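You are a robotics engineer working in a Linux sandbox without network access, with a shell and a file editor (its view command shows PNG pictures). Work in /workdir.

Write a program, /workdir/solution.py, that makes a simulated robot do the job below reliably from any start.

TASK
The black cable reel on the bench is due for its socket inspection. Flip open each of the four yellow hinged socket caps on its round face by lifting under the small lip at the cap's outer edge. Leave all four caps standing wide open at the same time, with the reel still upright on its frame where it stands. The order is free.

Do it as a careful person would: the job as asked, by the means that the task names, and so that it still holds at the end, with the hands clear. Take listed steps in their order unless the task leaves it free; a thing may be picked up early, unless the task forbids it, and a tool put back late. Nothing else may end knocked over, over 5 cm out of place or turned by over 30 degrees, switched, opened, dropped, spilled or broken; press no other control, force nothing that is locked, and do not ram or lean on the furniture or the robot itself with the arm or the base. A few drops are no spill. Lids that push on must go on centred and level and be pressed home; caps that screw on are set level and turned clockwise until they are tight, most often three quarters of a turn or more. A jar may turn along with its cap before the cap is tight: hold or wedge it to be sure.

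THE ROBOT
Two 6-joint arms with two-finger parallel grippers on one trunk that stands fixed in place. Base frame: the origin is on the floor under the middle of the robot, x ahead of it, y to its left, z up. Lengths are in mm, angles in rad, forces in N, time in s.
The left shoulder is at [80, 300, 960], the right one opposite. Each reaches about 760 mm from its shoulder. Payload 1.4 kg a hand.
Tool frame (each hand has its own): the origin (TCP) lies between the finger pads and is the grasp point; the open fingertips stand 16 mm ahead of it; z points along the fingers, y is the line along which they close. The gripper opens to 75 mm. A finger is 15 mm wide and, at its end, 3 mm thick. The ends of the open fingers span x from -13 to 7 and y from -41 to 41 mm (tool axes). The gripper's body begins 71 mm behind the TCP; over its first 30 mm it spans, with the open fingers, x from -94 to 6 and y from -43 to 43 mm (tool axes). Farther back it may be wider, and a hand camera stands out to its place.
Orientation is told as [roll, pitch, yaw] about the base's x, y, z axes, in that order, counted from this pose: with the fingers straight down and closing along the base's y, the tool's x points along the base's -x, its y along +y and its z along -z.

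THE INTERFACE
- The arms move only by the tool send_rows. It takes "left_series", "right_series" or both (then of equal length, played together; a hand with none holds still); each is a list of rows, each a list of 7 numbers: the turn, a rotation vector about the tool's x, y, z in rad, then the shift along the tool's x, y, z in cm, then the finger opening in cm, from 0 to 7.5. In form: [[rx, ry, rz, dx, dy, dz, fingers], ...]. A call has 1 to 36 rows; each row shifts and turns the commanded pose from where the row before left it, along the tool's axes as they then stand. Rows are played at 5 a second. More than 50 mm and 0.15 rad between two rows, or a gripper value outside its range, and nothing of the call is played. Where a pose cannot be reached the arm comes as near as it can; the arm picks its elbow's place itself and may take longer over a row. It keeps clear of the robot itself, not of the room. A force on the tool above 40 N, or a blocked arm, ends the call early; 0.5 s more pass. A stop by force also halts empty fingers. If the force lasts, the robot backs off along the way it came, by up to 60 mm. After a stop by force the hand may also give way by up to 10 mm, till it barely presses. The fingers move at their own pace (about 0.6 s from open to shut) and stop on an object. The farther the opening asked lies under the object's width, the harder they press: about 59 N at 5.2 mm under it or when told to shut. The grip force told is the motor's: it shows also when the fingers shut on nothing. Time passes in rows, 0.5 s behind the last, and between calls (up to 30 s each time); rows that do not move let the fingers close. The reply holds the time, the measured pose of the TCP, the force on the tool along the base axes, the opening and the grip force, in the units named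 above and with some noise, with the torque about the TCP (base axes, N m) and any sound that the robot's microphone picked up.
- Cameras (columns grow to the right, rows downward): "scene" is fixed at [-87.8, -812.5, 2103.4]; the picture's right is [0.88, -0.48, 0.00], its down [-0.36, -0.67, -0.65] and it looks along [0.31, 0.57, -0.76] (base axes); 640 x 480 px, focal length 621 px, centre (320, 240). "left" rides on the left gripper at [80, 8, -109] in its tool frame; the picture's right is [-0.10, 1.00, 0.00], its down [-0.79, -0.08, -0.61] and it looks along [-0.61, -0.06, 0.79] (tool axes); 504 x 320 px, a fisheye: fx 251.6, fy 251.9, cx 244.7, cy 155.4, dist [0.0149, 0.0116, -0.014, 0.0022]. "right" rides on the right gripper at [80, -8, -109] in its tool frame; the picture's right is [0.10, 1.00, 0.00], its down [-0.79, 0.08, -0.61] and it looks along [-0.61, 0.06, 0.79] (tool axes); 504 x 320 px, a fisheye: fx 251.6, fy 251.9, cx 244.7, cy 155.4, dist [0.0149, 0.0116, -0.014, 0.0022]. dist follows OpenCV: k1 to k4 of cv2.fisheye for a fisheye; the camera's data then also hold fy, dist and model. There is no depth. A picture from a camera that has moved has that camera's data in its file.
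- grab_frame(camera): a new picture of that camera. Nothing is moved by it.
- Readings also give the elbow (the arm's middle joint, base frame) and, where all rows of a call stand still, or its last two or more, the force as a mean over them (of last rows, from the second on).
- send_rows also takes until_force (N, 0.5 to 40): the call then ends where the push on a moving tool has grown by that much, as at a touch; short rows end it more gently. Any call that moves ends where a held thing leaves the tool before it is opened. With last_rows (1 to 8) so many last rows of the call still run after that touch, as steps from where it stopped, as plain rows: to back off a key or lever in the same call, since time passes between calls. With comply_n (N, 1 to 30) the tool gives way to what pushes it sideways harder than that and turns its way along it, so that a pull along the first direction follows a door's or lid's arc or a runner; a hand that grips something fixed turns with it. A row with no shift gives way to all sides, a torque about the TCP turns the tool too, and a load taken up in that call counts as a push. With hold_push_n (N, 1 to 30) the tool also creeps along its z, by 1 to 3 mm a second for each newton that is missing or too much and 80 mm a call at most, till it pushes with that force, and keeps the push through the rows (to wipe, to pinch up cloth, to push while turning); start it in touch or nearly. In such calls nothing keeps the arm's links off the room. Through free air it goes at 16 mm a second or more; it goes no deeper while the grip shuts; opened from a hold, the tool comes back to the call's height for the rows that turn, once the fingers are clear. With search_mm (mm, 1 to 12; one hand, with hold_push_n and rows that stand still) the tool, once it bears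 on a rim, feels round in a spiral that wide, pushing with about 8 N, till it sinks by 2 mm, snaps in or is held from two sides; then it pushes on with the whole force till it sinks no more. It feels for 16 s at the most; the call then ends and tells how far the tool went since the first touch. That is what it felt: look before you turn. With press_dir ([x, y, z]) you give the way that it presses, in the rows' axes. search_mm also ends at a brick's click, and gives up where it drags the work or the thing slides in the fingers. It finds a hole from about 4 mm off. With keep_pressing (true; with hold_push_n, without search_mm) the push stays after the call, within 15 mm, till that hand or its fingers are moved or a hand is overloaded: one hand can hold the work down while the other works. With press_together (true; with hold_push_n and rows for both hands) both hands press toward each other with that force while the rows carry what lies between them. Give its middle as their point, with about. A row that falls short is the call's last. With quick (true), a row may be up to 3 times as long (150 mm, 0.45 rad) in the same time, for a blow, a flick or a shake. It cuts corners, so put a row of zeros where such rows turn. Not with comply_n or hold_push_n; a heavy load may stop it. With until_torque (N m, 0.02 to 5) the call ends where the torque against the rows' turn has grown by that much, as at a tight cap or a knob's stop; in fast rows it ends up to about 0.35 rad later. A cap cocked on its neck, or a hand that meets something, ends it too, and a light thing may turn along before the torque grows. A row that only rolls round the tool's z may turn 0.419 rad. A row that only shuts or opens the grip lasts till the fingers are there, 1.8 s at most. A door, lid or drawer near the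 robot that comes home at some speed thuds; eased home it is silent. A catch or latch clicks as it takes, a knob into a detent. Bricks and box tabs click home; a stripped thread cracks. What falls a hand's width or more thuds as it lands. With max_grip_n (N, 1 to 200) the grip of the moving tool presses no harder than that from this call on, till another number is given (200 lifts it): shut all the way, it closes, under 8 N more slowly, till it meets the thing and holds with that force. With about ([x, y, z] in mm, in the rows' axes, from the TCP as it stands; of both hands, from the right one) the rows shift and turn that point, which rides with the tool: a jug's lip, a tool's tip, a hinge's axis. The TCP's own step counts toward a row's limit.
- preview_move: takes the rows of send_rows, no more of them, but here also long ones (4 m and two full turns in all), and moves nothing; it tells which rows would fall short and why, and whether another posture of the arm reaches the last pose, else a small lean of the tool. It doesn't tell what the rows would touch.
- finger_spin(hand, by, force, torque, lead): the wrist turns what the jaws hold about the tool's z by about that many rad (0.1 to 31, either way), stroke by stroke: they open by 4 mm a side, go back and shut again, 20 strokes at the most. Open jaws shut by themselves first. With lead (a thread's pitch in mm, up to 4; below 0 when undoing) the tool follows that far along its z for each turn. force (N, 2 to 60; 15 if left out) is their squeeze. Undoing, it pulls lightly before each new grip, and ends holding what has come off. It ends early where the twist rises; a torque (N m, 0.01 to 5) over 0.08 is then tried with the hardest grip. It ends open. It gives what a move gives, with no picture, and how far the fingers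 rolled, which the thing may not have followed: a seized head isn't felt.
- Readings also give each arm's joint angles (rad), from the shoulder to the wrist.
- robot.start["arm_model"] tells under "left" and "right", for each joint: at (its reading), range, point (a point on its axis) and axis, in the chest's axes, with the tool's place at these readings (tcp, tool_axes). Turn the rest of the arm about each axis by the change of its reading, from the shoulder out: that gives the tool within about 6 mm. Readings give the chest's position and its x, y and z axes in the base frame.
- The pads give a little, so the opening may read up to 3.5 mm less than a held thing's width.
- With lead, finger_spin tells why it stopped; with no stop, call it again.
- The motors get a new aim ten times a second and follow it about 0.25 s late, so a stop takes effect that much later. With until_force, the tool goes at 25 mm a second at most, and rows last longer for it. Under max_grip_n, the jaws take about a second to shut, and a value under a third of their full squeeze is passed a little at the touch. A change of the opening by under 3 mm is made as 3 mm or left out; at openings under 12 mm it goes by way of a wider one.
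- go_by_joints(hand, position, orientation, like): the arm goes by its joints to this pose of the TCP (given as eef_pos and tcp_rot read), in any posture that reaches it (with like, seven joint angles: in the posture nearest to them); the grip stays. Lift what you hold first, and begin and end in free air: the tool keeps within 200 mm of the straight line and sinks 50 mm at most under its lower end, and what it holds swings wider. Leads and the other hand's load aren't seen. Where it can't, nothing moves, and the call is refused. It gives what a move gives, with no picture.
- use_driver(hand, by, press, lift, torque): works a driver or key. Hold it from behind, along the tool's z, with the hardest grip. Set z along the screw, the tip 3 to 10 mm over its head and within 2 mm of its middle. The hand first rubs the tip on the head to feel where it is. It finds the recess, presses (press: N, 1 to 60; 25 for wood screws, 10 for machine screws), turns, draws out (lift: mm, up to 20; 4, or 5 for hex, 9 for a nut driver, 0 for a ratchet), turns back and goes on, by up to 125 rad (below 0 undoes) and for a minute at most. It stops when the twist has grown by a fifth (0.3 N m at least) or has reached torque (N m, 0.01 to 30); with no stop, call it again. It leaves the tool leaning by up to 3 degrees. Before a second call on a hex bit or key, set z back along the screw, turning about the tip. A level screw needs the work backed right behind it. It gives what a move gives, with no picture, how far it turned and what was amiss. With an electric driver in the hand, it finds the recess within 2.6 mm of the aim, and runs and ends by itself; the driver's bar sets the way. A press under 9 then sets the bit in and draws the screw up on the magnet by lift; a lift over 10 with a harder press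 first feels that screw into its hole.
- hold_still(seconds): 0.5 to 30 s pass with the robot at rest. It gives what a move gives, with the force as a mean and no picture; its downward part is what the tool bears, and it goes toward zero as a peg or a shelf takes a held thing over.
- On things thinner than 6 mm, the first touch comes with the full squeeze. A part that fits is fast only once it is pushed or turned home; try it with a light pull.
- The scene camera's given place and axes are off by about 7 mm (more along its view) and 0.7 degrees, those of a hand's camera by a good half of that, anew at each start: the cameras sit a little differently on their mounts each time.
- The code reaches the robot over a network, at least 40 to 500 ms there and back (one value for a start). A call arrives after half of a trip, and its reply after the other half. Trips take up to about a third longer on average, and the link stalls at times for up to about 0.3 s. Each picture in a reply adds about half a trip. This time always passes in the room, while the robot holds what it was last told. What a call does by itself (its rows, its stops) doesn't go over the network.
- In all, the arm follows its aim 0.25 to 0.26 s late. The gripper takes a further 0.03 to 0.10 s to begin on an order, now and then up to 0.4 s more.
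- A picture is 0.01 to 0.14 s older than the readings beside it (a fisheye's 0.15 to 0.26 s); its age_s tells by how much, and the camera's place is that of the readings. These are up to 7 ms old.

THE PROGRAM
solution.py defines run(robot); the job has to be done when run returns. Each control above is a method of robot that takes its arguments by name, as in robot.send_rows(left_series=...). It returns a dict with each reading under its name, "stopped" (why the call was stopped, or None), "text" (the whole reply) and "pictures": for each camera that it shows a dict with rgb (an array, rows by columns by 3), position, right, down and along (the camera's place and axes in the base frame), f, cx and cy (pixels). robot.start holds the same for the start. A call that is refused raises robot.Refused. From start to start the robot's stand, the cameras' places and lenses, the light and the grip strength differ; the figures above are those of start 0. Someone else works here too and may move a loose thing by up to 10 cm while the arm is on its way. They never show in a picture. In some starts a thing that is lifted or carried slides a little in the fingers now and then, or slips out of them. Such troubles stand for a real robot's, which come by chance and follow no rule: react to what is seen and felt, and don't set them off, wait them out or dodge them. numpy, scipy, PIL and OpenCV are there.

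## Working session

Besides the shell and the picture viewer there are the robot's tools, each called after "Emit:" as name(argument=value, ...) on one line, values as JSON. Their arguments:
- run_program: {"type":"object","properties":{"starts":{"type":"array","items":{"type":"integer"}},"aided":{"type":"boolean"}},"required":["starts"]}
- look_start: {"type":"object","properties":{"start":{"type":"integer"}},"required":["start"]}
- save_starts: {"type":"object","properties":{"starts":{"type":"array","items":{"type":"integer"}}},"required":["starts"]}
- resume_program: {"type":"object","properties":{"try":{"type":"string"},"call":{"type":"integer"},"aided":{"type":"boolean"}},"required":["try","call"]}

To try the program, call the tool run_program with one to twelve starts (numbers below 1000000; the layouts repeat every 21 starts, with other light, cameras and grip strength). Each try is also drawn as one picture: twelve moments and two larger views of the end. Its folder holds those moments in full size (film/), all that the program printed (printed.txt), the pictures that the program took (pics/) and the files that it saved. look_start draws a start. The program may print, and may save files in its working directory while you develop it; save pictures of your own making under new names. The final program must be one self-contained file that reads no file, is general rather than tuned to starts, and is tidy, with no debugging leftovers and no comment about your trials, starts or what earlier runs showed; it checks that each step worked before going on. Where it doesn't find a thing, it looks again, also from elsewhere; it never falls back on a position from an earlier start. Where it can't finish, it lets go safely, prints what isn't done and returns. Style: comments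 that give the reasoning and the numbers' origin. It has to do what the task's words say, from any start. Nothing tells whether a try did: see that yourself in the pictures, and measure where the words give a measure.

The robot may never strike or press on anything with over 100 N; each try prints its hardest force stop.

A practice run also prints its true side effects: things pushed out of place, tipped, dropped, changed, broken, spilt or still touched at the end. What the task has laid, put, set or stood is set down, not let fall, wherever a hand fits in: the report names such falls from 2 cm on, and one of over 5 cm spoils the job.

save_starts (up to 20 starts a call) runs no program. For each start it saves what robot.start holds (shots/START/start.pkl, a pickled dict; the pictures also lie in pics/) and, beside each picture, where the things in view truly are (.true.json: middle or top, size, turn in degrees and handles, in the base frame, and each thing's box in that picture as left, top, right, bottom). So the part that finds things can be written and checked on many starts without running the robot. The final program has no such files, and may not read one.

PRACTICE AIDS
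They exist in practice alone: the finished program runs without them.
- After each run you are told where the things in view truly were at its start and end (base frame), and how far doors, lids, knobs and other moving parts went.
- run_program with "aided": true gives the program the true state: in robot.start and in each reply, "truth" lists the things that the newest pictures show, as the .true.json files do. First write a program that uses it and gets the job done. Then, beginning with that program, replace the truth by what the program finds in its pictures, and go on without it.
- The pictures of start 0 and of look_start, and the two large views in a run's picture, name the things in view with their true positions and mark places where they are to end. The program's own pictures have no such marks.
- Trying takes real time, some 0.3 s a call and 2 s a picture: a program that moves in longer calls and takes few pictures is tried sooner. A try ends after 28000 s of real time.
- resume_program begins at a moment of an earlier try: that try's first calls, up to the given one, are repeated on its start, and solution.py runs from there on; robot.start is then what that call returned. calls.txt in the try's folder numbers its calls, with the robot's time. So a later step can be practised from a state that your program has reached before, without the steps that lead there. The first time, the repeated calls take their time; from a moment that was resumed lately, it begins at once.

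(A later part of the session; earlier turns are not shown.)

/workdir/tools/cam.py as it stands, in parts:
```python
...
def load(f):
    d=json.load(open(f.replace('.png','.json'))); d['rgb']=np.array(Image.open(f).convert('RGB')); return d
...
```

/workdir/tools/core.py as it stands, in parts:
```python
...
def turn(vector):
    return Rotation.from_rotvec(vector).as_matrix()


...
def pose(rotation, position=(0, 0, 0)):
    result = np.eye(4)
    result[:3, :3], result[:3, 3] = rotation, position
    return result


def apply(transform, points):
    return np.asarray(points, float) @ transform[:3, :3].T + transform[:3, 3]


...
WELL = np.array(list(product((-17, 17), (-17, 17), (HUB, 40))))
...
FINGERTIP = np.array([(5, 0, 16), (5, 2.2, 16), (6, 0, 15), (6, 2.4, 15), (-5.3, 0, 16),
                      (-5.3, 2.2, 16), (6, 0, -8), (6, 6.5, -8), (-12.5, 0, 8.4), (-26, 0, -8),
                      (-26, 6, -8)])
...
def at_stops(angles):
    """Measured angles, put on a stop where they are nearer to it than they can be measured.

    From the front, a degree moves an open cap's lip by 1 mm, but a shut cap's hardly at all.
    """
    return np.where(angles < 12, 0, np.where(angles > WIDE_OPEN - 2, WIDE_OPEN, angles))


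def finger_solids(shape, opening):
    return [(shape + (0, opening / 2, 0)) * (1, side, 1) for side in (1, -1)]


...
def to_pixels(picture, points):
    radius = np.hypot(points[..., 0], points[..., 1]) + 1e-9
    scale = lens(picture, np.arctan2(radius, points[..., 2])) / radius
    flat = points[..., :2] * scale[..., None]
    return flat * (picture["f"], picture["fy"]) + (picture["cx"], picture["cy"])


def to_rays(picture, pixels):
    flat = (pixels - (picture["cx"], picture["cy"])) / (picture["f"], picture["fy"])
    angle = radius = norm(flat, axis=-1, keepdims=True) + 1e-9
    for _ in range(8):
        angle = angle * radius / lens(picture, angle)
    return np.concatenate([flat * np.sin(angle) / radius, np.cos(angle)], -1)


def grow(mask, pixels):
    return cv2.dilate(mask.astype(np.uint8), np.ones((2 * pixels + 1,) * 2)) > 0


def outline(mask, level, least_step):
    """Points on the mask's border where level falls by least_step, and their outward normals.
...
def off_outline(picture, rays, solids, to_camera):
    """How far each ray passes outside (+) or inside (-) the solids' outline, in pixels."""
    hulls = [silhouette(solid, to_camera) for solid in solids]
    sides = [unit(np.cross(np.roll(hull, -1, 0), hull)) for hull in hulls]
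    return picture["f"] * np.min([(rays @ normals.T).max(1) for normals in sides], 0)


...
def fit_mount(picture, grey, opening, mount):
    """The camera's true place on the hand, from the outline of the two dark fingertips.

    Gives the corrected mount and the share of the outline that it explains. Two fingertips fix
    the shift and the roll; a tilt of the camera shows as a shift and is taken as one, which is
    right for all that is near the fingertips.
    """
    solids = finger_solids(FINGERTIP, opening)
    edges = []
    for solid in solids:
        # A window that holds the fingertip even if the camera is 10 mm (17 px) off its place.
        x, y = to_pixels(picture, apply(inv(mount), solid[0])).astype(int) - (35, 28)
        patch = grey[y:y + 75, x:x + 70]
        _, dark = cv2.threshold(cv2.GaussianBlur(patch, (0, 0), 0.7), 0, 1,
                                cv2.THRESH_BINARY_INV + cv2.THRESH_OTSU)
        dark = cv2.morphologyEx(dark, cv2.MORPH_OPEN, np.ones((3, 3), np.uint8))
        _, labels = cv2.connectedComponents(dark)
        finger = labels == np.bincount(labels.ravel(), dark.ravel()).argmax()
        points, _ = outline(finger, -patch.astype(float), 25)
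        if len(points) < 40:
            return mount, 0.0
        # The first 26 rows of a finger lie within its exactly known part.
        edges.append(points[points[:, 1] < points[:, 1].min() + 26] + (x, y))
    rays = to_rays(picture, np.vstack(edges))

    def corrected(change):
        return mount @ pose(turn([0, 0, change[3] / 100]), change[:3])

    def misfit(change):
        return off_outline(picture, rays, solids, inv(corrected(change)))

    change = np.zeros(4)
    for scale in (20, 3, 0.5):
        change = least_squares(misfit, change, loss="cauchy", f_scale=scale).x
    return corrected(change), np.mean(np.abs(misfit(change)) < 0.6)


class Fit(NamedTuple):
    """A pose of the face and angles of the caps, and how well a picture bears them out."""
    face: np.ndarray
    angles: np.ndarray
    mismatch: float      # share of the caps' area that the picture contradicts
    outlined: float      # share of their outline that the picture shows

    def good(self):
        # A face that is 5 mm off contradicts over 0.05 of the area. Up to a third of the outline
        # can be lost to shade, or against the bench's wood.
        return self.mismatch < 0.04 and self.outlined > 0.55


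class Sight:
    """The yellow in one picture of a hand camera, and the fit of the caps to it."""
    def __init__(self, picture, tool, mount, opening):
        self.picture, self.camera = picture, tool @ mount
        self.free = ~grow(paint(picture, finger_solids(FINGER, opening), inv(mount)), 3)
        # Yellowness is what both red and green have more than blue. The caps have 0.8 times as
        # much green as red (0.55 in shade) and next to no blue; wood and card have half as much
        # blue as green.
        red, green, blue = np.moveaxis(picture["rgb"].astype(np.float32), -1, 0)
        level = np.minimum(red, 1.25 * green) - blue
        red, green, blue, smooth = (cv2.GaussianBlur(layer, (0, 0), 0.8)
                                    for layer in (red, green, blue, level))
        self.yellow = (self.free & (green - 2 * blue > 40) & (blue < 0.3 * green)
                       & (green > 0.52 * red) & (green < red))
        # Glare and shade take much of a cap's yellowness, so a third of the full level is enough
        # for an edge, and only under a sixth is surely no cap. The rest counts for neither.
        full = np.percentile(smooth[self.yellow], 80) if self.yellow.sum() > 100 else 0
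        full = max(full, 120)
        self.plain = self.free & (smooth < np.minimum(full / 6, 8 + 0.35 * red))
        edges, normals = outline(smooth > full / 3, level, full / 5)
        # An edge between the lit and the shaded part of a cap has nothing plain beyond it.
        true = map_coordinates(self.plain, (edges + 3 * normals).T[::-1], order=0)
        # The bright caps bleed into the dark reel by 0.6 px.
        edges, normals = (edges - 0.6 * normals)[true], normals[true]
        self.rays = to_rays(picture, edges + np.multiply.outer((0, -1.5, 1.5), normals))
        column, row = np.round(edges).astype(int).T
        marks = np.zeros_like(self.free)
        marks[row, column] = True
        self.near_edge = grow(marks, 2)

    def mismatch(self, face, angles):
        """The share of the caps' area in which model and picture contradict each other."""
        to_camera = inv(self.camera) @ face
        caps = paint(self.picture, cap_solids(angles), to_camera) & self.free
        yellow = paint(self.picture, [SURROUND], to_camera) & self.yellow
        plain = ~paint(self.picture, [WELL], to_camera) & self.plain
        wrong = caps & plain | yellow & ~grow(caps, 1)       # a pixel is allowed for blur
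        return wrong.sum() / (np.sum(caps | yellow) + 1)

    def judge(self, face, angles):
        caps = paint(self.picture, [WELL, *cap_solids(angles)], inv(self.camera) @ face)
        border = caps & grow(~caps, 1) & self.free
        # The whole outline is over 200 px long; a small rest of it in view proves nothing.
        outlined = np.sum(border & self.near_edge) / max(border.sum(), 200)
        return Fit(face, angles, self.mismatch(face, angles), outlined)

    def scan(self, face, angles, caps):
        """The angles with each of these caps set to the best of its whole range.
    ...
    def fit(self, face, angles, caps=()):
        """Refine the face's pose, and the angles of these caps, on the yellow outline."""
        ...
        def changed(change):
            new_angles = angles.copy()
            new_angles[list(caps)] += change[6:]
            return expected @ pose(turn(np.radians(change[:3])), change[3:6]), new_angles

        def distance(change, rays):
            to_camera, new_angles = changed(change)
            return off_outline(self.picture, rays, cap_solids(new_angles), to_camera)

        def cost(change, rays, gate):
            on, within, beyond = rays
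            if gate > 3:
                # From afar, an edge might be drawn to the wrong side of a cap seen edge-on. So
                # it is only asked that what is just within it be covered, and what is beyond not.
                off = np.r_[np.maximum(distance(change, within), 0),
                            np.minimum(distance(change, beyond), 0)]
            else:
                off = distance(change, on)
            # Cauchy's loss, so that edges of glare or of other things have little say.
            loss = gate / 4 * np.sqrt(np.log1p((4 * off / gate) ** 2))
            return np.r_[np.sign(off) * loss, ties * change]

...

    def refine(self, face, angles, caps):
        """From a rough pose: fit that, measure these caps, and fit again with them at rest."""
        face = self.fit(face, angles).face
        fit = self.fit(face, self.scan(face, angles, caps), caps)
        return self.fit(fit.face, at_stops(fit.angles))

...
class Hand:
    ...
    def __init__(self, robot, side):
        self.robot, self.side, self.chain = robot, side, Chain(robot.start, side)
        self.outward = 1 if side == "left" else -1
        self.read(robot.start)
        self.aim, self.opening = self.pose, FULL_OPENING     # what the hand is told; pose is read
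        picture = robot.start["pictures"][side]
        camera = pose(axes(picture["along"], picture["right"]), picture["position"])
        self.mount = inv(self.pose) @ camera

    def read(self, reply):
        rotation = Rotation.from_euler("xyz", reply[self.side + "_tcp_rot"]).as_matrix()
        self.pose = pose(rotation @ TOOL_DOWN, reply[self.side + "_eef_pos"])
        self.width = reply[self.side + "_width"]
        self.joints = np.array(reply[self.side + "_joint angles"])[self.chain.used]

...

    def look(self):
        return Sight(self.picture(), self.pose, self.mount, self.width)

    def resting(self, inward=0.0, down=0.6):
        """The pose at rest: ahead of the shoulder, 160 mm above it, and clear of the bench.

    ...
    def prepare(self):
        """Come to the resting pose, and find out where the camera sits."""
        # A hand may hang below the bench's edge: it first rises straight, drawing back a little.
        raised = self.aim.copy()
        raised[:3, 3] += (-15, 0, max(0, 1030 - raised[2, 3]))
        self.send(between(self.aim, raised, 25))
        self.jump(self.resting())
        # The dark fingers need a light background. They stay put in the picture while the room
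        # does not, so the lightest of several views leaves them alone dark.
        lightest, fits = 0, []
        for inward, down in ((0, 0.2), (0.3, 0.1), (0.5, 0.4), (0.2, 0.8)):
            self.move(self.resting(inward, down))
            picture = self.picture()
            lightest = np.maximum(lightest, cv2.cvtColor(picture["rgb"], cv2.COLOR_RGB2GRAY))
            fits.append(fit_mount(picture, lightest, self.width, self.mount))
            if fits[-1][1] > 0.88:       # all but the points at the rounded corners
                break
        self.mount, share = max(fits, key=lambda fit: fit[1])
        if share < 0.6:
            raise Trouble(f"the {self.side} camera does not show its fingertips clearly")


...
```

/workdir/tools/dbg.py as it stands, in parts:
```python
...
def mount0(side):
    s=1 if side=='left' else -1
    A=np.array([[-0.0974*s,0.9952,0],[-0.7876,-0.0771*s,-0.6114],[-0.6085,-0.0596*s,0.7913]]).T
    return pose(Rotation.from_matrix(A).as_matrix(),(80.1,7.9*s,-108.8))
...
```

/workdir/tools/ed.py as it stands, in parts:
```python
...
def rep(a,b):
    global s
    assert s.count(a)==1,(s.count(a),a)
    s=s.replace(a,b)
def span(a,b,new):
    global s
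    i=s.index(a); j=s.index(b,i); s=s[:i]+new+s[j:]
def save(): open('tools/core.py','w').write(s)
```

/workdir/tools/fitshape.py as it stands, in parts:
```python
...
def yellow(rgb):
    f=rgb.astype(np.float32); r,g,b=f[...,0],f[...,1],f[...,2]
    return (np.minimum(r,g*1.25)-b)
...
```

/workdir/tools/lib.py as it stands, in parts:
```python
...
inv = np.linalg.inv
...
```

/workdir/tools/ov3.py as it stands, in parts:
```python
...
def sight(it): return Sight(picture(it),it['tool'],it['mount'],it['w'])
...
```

View /tmp/a.png

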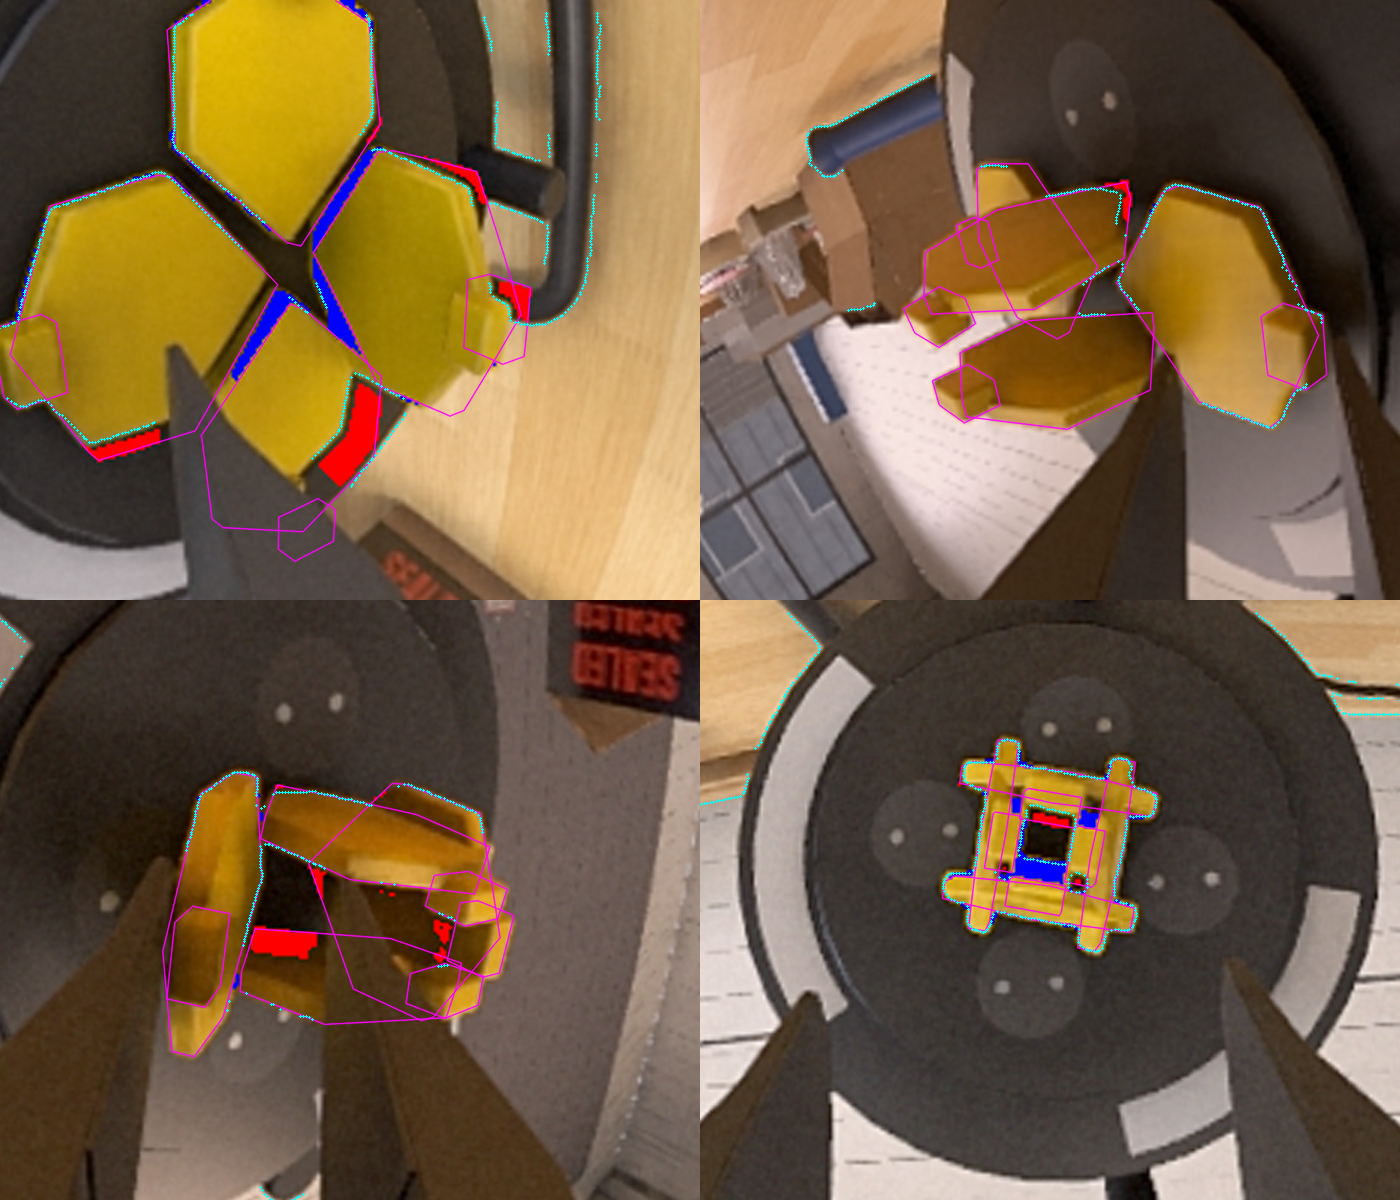

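```bash
cd /workdir && cat tools/ed.py && cat > /tmp/e.py <<'E'
import sys; sys.path.insert(0,'tools')
from ed import *
# --- mount fit
span('    solids = finger_solids(FINGERTIP, opening)\n','class Fit(NamedTuple):','''    solids = finger_solids(FINGERTIP, opening)
    ends = np.array([solid[:2].mean(0) for solid in solids])
    edges = []
    for end in ends:
        # A window that holds the fingertip even if the camera is 17 mm (30 px) off its place.
        x, y = to_pixels(picture, apply(inv(mount), end)).astype(int) - (50, 35)
        patch = grey[y:y + 95, x:x + 100]
        _, dark = cv2.threshold(cv2.GaussianBlur(patch, (0, 0), 0.7), 0, 1,
                                cv2.THRESH_BINARY_INV + cv2.THRESH_OTSU)
        dark = cv2.morphologyEx(dark, cv2.MORPH_OPEN, np.ones((3, 3), np.uint8))
        # The finger is what comes in from the window's lower edge.
        _, labels = cv2.connectedComponents(dark)
        finger = labels == np.bincount(labels[-1], dark[-1]).argmax()
        points, _ = outline(finger, -patch.astype(float), 25)
        if len(points) < 40:
            return mount, 0.0
        # The first 23 rows of a finger lie within its exactly known part.
        edges.append(points[points[:, 1] < points[:, 1].min() + 23] + (x, y))
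    apexes = np.array([edge[edge[:, 1].argmin()] for edge in edges])
    rays = to_rays(picture, np.vstack(edges))

    def corrected(change):
        return mount @ pose(turn([0, 0, change[3] / 100]), change[:3])

    def off_apexes(change):
        return np.ravel(to_pixels(picture, apply(inv(corrected(change)), ends)) - apexes)

    def misfit(change):
        return off_outline(picture, rays, solids, inv(corrected(change)))

    # The apexes come first: from afar, a finger's one side could be taken for its other.
    change = least_squares(off_apexes, np.zeros(4)).x
    change = least_squares(misfit, change, loss="cauchy", f_scale=0.5).x
    return corrected(change), np.mean(np.abs(misfit(change)) < 0.6)


def white_balance(rgb):
    """The gains that take away a camera's colour cast, from a view of mostly wall and ceiling."""
    colours = rgb[(rgb.min(2) > 60) & (rgb.max(2) < 245)]        # neither grain nor clipped
    return np.clip(np.median(colours[:, 1:2] / colours, 0), 0.75, 1.33)


class Fit(NamedTuple):''')
save()
E
sed -n 1,30p tools/ed.py >/dev/null
```

```text
s=open('tools/core.py').read()
def rep(a,b):
    global s
    assert s.count(a)==1,(s.count(a),a)
    s=s.replace(a,b)
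def span(a,b,new):
    global s
    i=s.index(a); j=s.index(b,i); s=s[:i]+new+s[j:]
def save(): open('tools/core.py','w').write(s)
```

```bash
cd /workdir && python - <<'E'
s=open('/tmp/e.py').read().replace("\n\n\nclass Fit(NamedTuple):''')","\n\n\n''')")
open('/tmp/e.py','w').write(s)
E
python /tmp/e.py && cat > tools/m2.py <<'E'
import sys,glob; sys.path.insert(0,'tools')
from core import *
import core_013 as old
from cam import load
from dbg import mount0
np.set_printoptions(precision=1,suppress=True,linewidth=200)
rng=np.random.default_rng(0)
for d in sorted(glob.glob('runs/01[23]_*')):
    fs=[f for f in sorted(glob.glob(d+'/pics/*.png')) if '/000_' not in f]
    nm=open(d+'/log.txt').read().count('mount'); light={}
    for f in fs[:nm]:
        p=load(f); side=f.split('_')[-1][:-4]; light[side]=g=np.maximum(light.get(side,0),cv2.cvtColor(p['rgb'],cv2.COLOR_RGB2GRAY))
        m,q=fit_mount(p,g,75,mount0(side)); m0,q0=old.fit_mount(p,g,75,mount0(side))
        bad=0
        for k in range(10):
            mm,qq=fit_mount(p,g,75,m@pose(turn(rng.normal(0,.008,3)),rng.normal(0,1,3)*(5,5,9)))
            bad+=qq<.88 or norm(apply(inv(mm),(0,0,16))-apply(inv(m),(0,0,16)))>.7
        print(d[-8:],f[-14:-4],(inv(mount0(side))@m)[:3,3],f'{q:.2f}','old',(inv(m)@m0)[:3,3],f'{q0:.2f}','bad',bad,white_balance(p['rgb']).round(2).tolist())
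E
python tools/m2.py
```

```text
2_start1 s/004_left [ 1.9  0.  10.6] 0.98 old [ 0.  -0.   0.1] 0.97 bad 0 [0.92, 1.0, 1.03]
2_start1 /009_right [ 0.4 -2.8  3.4] 1.00 old [ 0.  -0.   0.1] 0.98 bad 0 [0.94, 1.0, 1.02]
2_start2 s/004_left [-3.2  4.5  1.5] 1.00 old [ 0. -0.  0.] 0.99 bad 1 [0.93, 1.0, 1.01]
2_start2 /009_right [-0.1 -2.5 -3.4] 1.00 old [-0. -0.  0.] 0.97 bad 0 [0.95, 1.0, 0.99]
2_start3 s/004_left [-1.4  1.4 -1. ] 0.99 old [ 0. -0.  0.] 0.95 bad 0 [0.88, 1.0, 1.09]
2_start3 /009_right [ 0.1 -5.2 -3.5] 1.00 old [ 0.  -0.   0.1] 0.98 bad 0 [0.92, 1.0, 1.08]
2_start5 s/004_left [6.2 6.5 6.9] 0.23 old [-0.9  1.8 -4.5] 0.26 bad 10 [0.92, 1.0, 1.08]
2_start5 s/007_left [ 1.5  2.  -1.4] 1.00 old [ 0.  -0.   0.1] 0.96 bad 0 [0.92, 1.0, 1.09]
2_start5 /011_right [ 0.1  4.1 -1.9] 0.97 old [-0. -0.  0.] 0.93 bad 0 [1.02, 1.0, 1.02]
start100 s/004_left [-3.6  5.1 -1.6] 0.98 old [-0. -0.  0.] 0.96 bad 1 [0.98, 1.0, 1.02]
start100 /009_right [-4.8 -2.4 12.9] 0.97 old [  4.1   9.2 -24.6] 0.50 bad 0 [0.96, 1.0, 1.03]
start100 /011_right [-4.8 -2.5 12.9] 0.99 old [  4.1   9.3 -24.6] 0.51 bad 0 [0.94, 1.0, 1.04]
start100 /014_right [-4.7 -2.5 12.9] 0.99 old [  4.1   9.3 -24.6] 0.51 bad 0 [0.94, 1.0, 1.05]
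start100 /016_right [-4.7 -2.5 12.9] 0.99 old [  4.1   9.2 -24.6] 0.51 bad 0 [0.92, 1.0, 1.05]
start101 s/004_left [-1.8  0.4  2.1] 1.00 old [ 0.  -0.   0.1] 0.97 bad 0 [0.91, 1.0, 1.07]
start101 /010_right [ 1.4  1.2 -3.9] 0.99 old [-0.  -0.   0.1] 0.95 bad 0 [0.94, 1.0, 1.09]
start102 s/004_left [4.8 3.9 2.7] 1.00 old [ 0. -0.  0.] 0.95 bad 0 [0.95, 1.0, 1.03]
start102 /009_right [ 4.2  0.7 -5.9] 1.00 old [-0.  -0.   0.1] 0.95 bad 0 [0.92, 1.0, 1.08]
start103 s/004_left [-2.3 -0.3  3.8] 1.00 old [ 0.  0. -0.] 0.99 bad 0 [0.92, 1.0, 1.07]
start103 /009_right [ 3.5  0.6 -6.7] 0.99 old [-0.  -0.   0.1] 0.94 bad 0 [0.93, 1.0, 1.05]
start104 s/004_left [ 2.6  5.5 -4.1] 0.98 old [ 0.  -0.   0.1] 0.93 bad 0 [0.96, 1.0, 1.07]
start104 /009_right [ 2.6  5.  -2.6] 0.98 old [-0.  -0.1  0.1] 0.93 bad 0 [0.93, 1.0, 1.09]
start105 s/004_left [-1.1  6.3  0.6] 0.99 old [ 0. -0.  0.] 0.94 bad 0 [0.97, 1.0, 1.02]
start105 /009_right [ 1.3 -2.3  4.7] 1.00 old [ 0. -0.  0.] 0.99 bad 0 [0.99, 1.0, 1.01]
start106 s/004_left [ 4.3  2.2 -7. ] 0.99 old [ 0. -0.  0.] 0.95 bad 0 [0.85, 1.0, 1.1]
start106 /009_right [ 0.5 -0.9 -2.8] 1.00 old [-0.  -0.   0.1] 0.96 bad 0 [0.92, 1.0, 1.03]
start107 s/004_left [-1.5  4.4  4.9] 0.98 old [ 0. -0.  0.] 0.96 bad 0 [0.95, 1.0, 1.0]
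start107 /009_right [ 2.1  0.2 -6.5] 0.99 old [ 0. -0.  0.] 0.95 bad 0 [0.96, 1.0, 1.0]
start108 s/004_left [ 0.8 -1.3  4.4] 1.00 old [ 0.  -0.   0.1] 0.98 bad 0 [0.9, 1.0, 1.06]
start108 /009_right [ 2.8 -0.4  5.7] 0.99 old [ 0. -0.  0.] 0.99 bad 0 [0.89, 1.0, 1.12]
start109 s/004_left [-1.5  2.5 -1.5] 0.99 old [ 0. -0.  0.] 0.95 bad 2 [0.89, 1.0, 1.09]
start109 /010_right [0.6 1.2 1.7] 1.00 old [ 0.  -0.   0.1] 0.98 bad 0 [0.85, 1.0, 1.13]
start110 s/004_left [ 0.9  0.9 -1.7] 0.89 old [0.  0.  0.1] 0.89 bad 2 [0.95, 1.0, 1.0]
start110 /009_right [-3.2  5.5  5.5] 1.00 old [ 0. -0.  0.] 0.97 bad 0 [0.93, 1.0, 1.03]
start111 s/004_left [ 7.1  5.9 19.6] 0.28 old [-3.  -1.4 -7.4] 0.35 bad 10 [0.92, 1.0, 1.02]
start111 s/007_left [-1.1  1.8  1.4] 0.99 old [-0.  -0.   0.1] 0.96 bad 0 [0.92, 1.0, 1.02]
start111 /011_right [ 1.3 -2.7 -8.9] 1.00 old [ 0.  -0.   0.1] 0.95 bad 0 [0.91, 1.0, 1.05]
```

```bash
cd /workdir && cat > /tmp/e.py <<'E'
import sys; sys.path.insert(0,'tools')
from ed import *
span("        # Yellowness is what both","    def mismatch(self, face, angles):",'''        # Yellowness is what both red and green have more than blue. The caps have 0.8 times as
        # much green as red (0.55 in shade, more where red is clipped) and next to no blue; wood
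        # and card have over half as much blue as green.
        red, green, blue = np.moveaxis(picture["rgb"].astype(np.float32), -1, 0)
        level = np.minimum(red, 1.25 * green) - blue
        red, green, blue, smooth = (cv2.GaussianBlur(layer, (0, 0), 0.8)
                                    for layer in (red, green, blue, level))
        self.yellow = (self.free & (green - 2 * blue > 40) & (blue < 0.3 * green)
                       & (green > 0.52 * red) & (green < 1.2 * red))
        # Glare and shade take much of a cap's yellowness, so a third of the full level is enough
        # for an edge, and only under a sixth is surely no cap. The rest counts for neither.
        full = np.percentile(smooth[self.yellow], 80) if self.yellow.sum() > 100 else 0
        full = max(full, 120)
        self.plain = self.free & (smooth < np.minimum(full / 6, 8 + 0.35 * red))
        edges, normals = outline(smooth > full / 3, level, full / 5)
        # An edge between the lit and the shaded part of a cap has nothing plain beyond it.
        true = map_coordinates(self.plain, (edges + 3 * normals).T[::-1], order=0)
        # The bright caps bleed into the dark reel by 0.6 px.
        edges, normals = (edges - 0.6 * normals)[true], normals[true]
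        self.rays = to_rays(picture, edges + np.multiply.outer((0, -1.5, 1.5), normals))
        column, row = np.round(edges).astype(int).T
        self.sure = grow(self.yellow, 4)[row, column]        # the other edges may be of wood
        marks = np.zeros_like(self.free)
        marks[row, column] = True
        self.near_edge = grow(marks, 2)

''')
span("        def cost(change, rays, gate):","    def refine(",'''        def cost(change, rays, lit, gate):
            # Yellow has to be covered by a cap, and what is beyond it must not be, unless it is
            # dark for lying in the well. From afar this is asked of points to either side of an
            # edge, as the edge itself might be drawn to the wrong side of a cap seen edge-on.
            on, within, beyond = rays
            if gate > 3:
                within, beyond = distance(change, within), distance(change, beyond)
            else:
                within = beyond = distance(change, on)
            off = np.maximum(within, 0) + lit * np.minimum(beyond, 0)
            # Cauchy's loss, so that edges of glare or of other things have little say.
            loss = gate / 4 * np.sqrt(np.log1p((4 * off / gate) ** 2))
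            return np.r_[np.sign(off) * loss, ties * change]

        change = np.zeros(len(ties))
        for gate in (24, 8, 3, 2):
            near = np.abs(distance(change, self.rays[0])) < gate
            rays = self.rays[:, near & self.sure if gate > 3 else near]
            lit = off_outline(self.picture, rays[0], [WELL], changed(change)[0]) > 0
            change = least_squares(cost, change, args=(rays, lit, gate),
                                   max_nfev=25, xtol=1e-3, ftol=1e-4).x
        to_camera, new_angles = changed(change)
        return self.judge(self.camera @ to_camera, new_angles)

''')
rep('''    def look(self):
        return Sight(self.picture(), self.pose, self.mount, self.width)
''','''    def look(self):
        picture = self.picture()
        return Sight({**picture, "rgb": picture["rgb"] * self.gains},
                     self.pose, self.mount, self.width)
''')
rep('''        self.mount = inv(self.pose) @ camera
''','''        self.mount, self.gains = inv(self.pose) @ camera, np.ones(3)
''')
rep('''            fits.append(fit_mount(picture, lightest, self.width, self.mount))
            if fits[-1][1] > 0.88:       # all but the points at the rounded corners
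                break
        self.mount, share = max(fits, key=lambda fit: fit[1])
        if share < 0.6:
''','''            if not fits:
                self.gains = white_balance(picture["rgb"])
            fits.append(fit_mount(picture, lightest, self.width, self.mount))
            if fits[-1][1] > 0.93:       # all but the points at the rounded corners
                break
        self.mount, share = max(fits, key=lambda fit: fit[1])
        if share < 0.7:                  # one finger alone would give 0.5
''')
rep('"""Come to the resting pose, and find out where the camera sits."""','"""Come to the resting pose, and find out where the camera sits and how it tints."""')
save()
E
python /tmp/e.py && cat > tools/ev.py <<'E'
# ev.py part noise : refine all replay items with the current core
import sys; sys.path.insert(0,'tools')
from ov3 import *
import time
part,noise=int(sys.argv[1]),float(sys.argv[2]); rng=np.random.default_rng(part)
its=pickle.load(open(sys.argv[3] if len(sys.argv)>3 else 'tools/rp.pkl','rb'))[part::2]; R=[]; t=time.process_time()
for it in its:
    if it['kind']=='search': continue
    S=sight(it); prior=it['prior']@pose(turn(rng.normal(0,.02*noise,3)),rng.normal(0,3*noise,3))
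    f=S.refine(prior,it['a0'],it['caps']); tip=apply(it['tool'],(0,0,16)); e=apply(inv(f.face),tip)-apply(inv(it['face']),tip)
    if it['kind']=='front': e=(inv(it['face'])@f.face)[:3,3]
    R.append((f.mismatch,f.outlined,norm(e),it['kind']=='front'))
    if f.mismatch>.02 or f.outlined<.66 or norm(e)>(5 if it['kind']=='front' else 2.5) or abs(f.angles-it['a']).max()>4: print(it['run'][-6:],it['n'],it['kind'],it['a'].round(),f.angles.round(),'%.3f/%.2f'%it['q'],'-> %.3f/%.2f'%f[2:],e.round(1))
R=np.array(R); print(len(R),'mis',np.percentile(R[:,0],[50,90,99]).round(3).tolist(),'out',np.percentile(R[:,1],[1,10,50]),'e',np.percentile(R[:,2],[50,90,99]),'t',(time.process_time()-t)/len(R))
E
export OMP_NUM_THREADS=1; python tools/ev.py 0 0 > /tmp/o0 & python tools/ev.py 1 0 > /tmp/o1; wait; cat /tmp/o0 /tmp/o1
```

```text
art105 36 goal [95. 95. 95. 66.] [95. 95. 95. 63.] 0.002/0.89 -> 0.003/0.87 [-0.1 -2.6 -1.4]
art106 33 goal [95.  0. 95.  0.] [95.  0. 95.  0.] 0.000/0.73 -> 0.001/0.91 [-2.3 -0.4  3.5]
art106 37 goal [95.  0. 95.  0.] [95.  0. 95.  0.] 0.006/0.50 -> 0.028/0.77 [-1.7 -1.7  4.3]
art106 43 goal [95.  0. 95.  0.] [95.  0. 95.  0.] 0.004/0.87 -> 0.001/0.91 [-0.6 -0.9  3.6]
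art106 45 goal [95.  0. 95.  0.] [95.  0. 95.  0.] 0.003/0.92 -> 0.000/0.93 [-0.5 -0.7  3.5]
art106 47 goal [95.  0. 95.  0.] [95.  0. 95.  0.] 0.006/0.85 -> 0.004/0.88 [-0.5 -1.2  2.9]
art106 49 goal [95.  0. 95.  0.] [95.  0. 95.  0.] 0.004/0.92 -> 0.001/0.97 [-0.7 -0.9  3.2]
art106 51 goal [95.  0. 95.  0.] [95.  0. 95.  0.] 0.004/0.89 -> 0.001/0.91 [-0.7 -1.4  2.8]
art106 53 goal [95.  0. 95.  0.] [95.  0. 95.  0.] 0.003/0.94 -> 0.001/0.96 [-0.6 -0.9  2.7]
art106 55 goal [95.  0. 95.  0.] [95.  0. 95.  0.] 0.024/0.86 -> 0.005/0.90 [-2.3 -3.6  6.4]
art106 57 goal [95.  0. 95. 69.] [95.  0. 95. 66.] 0.000/1.00 -> 0.012/0.93 [ 3.5  1.5 -6.7]
art108 16 goal [ 0.  0. 95.  0.] [ 0.  0. 95.  0.] 0.002/0.70 -> 0.002/0.65 [-0.1  0.  -0.1]
art108 18 goal [35.  0. 95.  0.] [35.  0. 95.  0.] 0.003/0.64 -> 0.003/0.62 [0. 0. 0.]
start1 42 goal [95. 95. 95. 66.] [95. 95. 95. 63.] 0.000/0.94 -> 0.003/0.91 [-0.1 -2.6 -1.1]
start2 19 goal [68.  0. 95.  0.] [74.  0. 95.  0.] 0.011/0.81 -> 0.003/0.82 [-0.  -0.  -0.1]
start2 39 goal [95. 95. 95. 66.] [95. 95. 95. 63.] 0.000/1.00 -> 0.002/1.00 [-0.1 -3.4 -1.2]
start3 37 front [95. 95. 95. 95.] [95. 95. 95. 95.] 0.031/0.99 -> 0.027/0.98 [ 0.1  0.  -0.8]
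start5 41 goal [95. 95. 95. 65.] [95. 95. 95. 62.] 0.000/1.00 -> 0.001/1.00 [ 0.1 -2.8 -1.1]
285 mis [0.001, 0.006, 0.019] out [0.71 0.79 0.91] e [0.29 1.29 4.34] t 0.5232663244947369
art101 38 front [95. 95. 95. 95.] [95. 95. 95. 95.] 0.022/0.98 -> 0.020/0.98 [ 0.1  0.  -0.5]
art103 37 goal [95. 95. 95. 65.] [95. 95. 95. 63.] 0.000/0.99 -> 0.004/0.98 [-0.1 -2.8 -0.6]
art105 19 goal [63.  0. 95.  0.] [70.  0. 95.  0.] 0.008/0.86 -> 0.000/0.86 [-0. -0. -0.]
art106 34 goal [95.  0. 95.  0.] [95.  0. 95.  0.] 0.006/0.50 -> 0.008/0.84 [-4.4  1.   5.1]
art106 36 goal [95.  0. 95.  0.] [95.  0. 95.  0.] 0.003/0.60 -> 0.004/0.88 [-4.4 -0.9  8.3]
art106 46 goal [95.  0. 95.  0.] [95.  0. 95.  0.] 0.004/0.91 -> 0.001/0.94 [-0.8 -1.3  3.6]
art106 48 goal [95.  0. 95.  0.] [95.  0. 95.  0.] 0.007/0.88 -> 0.001/0.93 [-0.8 -1.1  3.8]
art106 50 goal [95.  0. 95.  0.] [95.  0. 95.  0.] 0.005/0.88 -> 0.001/0.92 [-0.7 -1.1  3.4]
art106 52 goal [95.  0. 95.  0.] [95.  0. 95.  0.] 0.001/0.92 -> 0.000/0.93 [-0.5 -0.7  2.4]
art106 54 goal [95.  0. 95.  0.] [95.  0. 95.  0.] 0.007/0.87 -> 0.003/0.92 [-0.7 -1.4  3.1]
art106 56 goal [95.  0. 95. 38.] [95.  0. 95. 41.] 0.010/0.88 -> 0.000/0.95 [-0.4  0.4  3.4]
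art107 16 goal [ 0.  0. 95.  0.] [ 0.  0. 95.  0.] 0.042/0.57 -> 0.000/0.71 [ 1.8 -3.4  3.8]
art108 19 goal [64.  0. 95.  0.] [70.  0. 95.  0.] 0.012/0.85 -> 0.001/0.85 [-0.1 -0.1 -0.1]
art108 35 goal [95. 95. 95. 33.] [95. 95. 95. 37.] 0.001/0.69 -> 0.001/0.92 [-0.3  0.3  3.3]
art111 37 goal [95. 95. 95. 65.] [95. 95. 95. 63.] 0.007/0.98 -> 0.009/0.97 [ 0.  -2.6 -0.6]
start1 43 front [93. 95. 95. 95.] [95. 95. 95. 95.] 0.036/1.00 -> 0.004/1.00 [5.4 0.1 0.5]
286 mis [0.001, 0.005, 0.014] out [0.72 0.78 0.91] e [0.28 1.21 5.39] t 0.5106953085104895
```

```bash
cd /workdir && grep -h "pic42 " runs/012_start1/log.txt | cut -c1-260; grep -h "pic39 \|pic19 " runs/012_start2/log.txt| cut -c1-260; grep -h "pic41 " runs/012_start5/log.txt| cut -c1-260; cat > tools/ev2.py <<'E'
import sys; sys.path.insert(0,'tools')
from ov3 import *
part=int(sys.argv[1]); its=pickle.load(open('tools/rp.pkl','rb'))[part::2]; R=[]
for it in its:
    if it['kind']=='search': continue
    S=sight(it); caps=it['caps']; face=S.fit(it['prior'],it['a0']).face
    f=S.fit(face,S.scan(face,it['a0'],caps),caps); g=S.fit(f.face,at_stops(f.angles))
    R.append((it['run'][-6:],it['n'],it['kind'],caps,f.angles,f[2:],g[2:]))
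pickle.dump(R,open(f'/tmp/ev2_{part}.pkl','wb'))
E
export OMP_NUM_THREADS=1; python tools/ev2.py 0 & python tools/ev2.py 1; wait; python - <<'E'
import pickle,numpy as np
np.set_printoptions(precision=1,suppress=True,linewidth=200)
R=pickle.load(open('/tmp/ev2_0.pkl','rb'))+pickle.load(open('/tmp/ev2_1.pkl','rb')); R.sort(key=lambda r:r[:2])
for kind in ('goal','front'):
    A=np.array([r[4][c] for r in R if r[2]==kind for c in r[3] if r[4][c]<14 and not(r[0]=='art106' and r[1]>31)]); print(kind,len(A),np.percentile(A,[0,1,10,50,90,99,100]))
A=np.array([r[4][c] for r in R if r[2]=='front' for c in r[3] if r[4][c]>80]); print(len(A),np.percentile(A,[0,1,10,50,90,99,100]))
for r in R:
    a=r[4][r[3]]
    if ((a>3.5)&(a<14)).any() or (r[0]=='art106' and 31<r[1]<40) or r[6][0]-r[5][0]>.006: print(*r[:3],a,'%.3f/%.2f'%r[5],'%.3f/%.2f'%r[6])
E
```

```text
 137.7 pic42 goal [45.7 43.6] tip [44.2 -0.8 43.1] read [46.9 -5.  43. ] F [-0.6  0.4 -1.8] q 0.000/0.93  [95.  95.  95.  65.8] TRUE [95.0, 95.0, 94.1, 65.4, 0.9, [744.0, 80.0, 1058.0]]
  64.0 pic19 goal [45.7 43.6] tip [41.4 -1.1 46.3] read [42.8 -1.2 44.2] F [ 4.1 -1.6 -5.3] q 0.011/0.81  [67.7  0.  95.   0. ] TRUE [69.9, 0.0, 94.8, -0.0, -0.1, [693.0, 80.0, 1058.0]]
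 124.5 pic39 goal [45.7 43.6] tip [45.5 -3.2 46.3] read [48.1 -4.1 43.9] F [ 2.2 -2.6 -0.8] q 0.000/1.00  [95.  95.  95.  66.4] TRUE [95.0, 95.0, 94.1, 66.1, 1.5, [695.0, 80.0, 1058.0]]
 134.8 pic41 goal [45.7 43.6] tip [45.6 -3.2 45.1] read [46.2 -2.7 43.1] F [ 1.6 -2.8  0.3] q 0.000/1.00  [95. 95. 95. 65.] TRUE [95.0, 95.0, 94.0, 64.9, 1.9, [696.0, 80.0, 1058.0]]
goal 334 [-8.2 -6.9 -2.2 -0.2  0.7  2.   3.8]
front 177 [-8.6 -8.3 -4.7  0.2  8.1 10.4 11. ]
210 [ 93.5  93.8  94.2  95.3  96.3  98.9 103.2]
art101 12 front [ 8.8  7.4 94.2  7.2] 0.001/0.97 0.000/0.96
art102 12 front [ 5.2  8.1 93.9  5. ] 0.008/0.79 0.011/0.79
art102 39 front [96.  96.2 94.2 94.9] 0.006/1.00 0.013/0.99
art103 12 front [ 8.2  8.  94.   5.7] 0.002/0.97 0.003/0.98
art104 4 front [3.8 4.2 3.1 3. ] 0.001/0.99 0.002/0.99
art105 4 front [3.2 3.6 3.  3.7] 0.000/0.99 0.000/0.99
art106 12 front [ 4.8  4.8 94.7  3.2] 0.000/0.97 0.001/0.97
art106 32 front [95.6  8.2 95.  -1.5] 0.000/0.98 0.000/0.97
art106 33 goal [7.5] 0.001/0.93 0.001/0.91
art106 34 goal [9.3] 0.002/0.93 0.008/0.84
art106 35 front [95.5 -4.7 98.9 -5.9] 0.001/1.00 0.004/0.98
art106 36 goal [9.] 0.002/0.94 0.004/0.88
art106 37 goal [9.2] 0.004/0.92 0.028/0.77
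art106 38 front [95.1  7.1 95.   1.6] 0.001/0.98 0.001/0.98
art106 39 front [95.1 -6.6 95.6  2. ] 0.009/0.97 0.007/0.99
art106 40 goal [3.5] 0.000/0.96 0.000/0.96
art106 42 goal [3.5] 0.000/0.94 0.001/0.93
art106 43 goal [3.7] 0.000/0.90 0.001/0.91
art106 54 goal [3.8] 0.003/0.89 0.003/0.92
art106 55 goal [7.4] 0.003/0.94 0.005/0.90
art106 58 front [96.  11.3 94.3 96.3] 0.001/1.00 0.003/1.00
art107 13 front [ 4.3  4.  94.5  3.8] 0.004/0.96 0.004/0.96
art107 37 front [97.4 95.7 95.  -6.7] 0.002/1.00 0.011/1.00
art108 4 front [ 9.9 10.8 10.3  8. ] 0.002/0.94 0.005/0.94
art108 12 front [ 8.3  9.1 93.8  8.4] 0.006/0.90 0.008/0.90
art110 4 front [9.9 9.1 8.1 8.6] 0.000/0.99 0.001/0.99
art111 5 front [8.4 7.5 6.8 6.6] 0.000/0.99 0.000/0.99
art111 13 front [ 5.8  6.2 94.2  4.2] 0.000/0.99 0.000/0.99
art111 35 goal [3.8] 0.012/0.95 0.012/0.94
start1 12 front [ 3.3  4.2 94.7  1.7] 0.000/0.99 0.000/0.99
start2 4 front [2.  3.5 2.6 4.6] 0.002/0.96 0.002/0.96
start2 12 front [11.   9.5 93.5  8.6] 0.003/0.98 0.005/0.96
start2 20 front [95.7 -7.  97.5 -8.4] 0.000/0.99 0.007/0.96
start3 4 front [4.5 4.4 2.8 3.5] 0.002/0.99 0.002/0.98
start3 12 front [ 5.4  6.2 94.   3.4] 0.001/0.97 0.001/0.98
start5 5 front [9.1 9.5 7.  8.3] 0.001/0.99 0.001/0.99
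```

```bash
cd /workdir && python tools/ov3.py 1:42 3:37 108:18 107:16
```

```text
1:42 [95.   95.   95.   63.05] 0.003/0.91
3:37 [95. 95. 95. 95.] 0.027/0.98
108:18 [34.88  0.   95.    0.  ] 0.003/0.62
107:16 [ 0.  0. 95.  0.] 0.000/0.71
```

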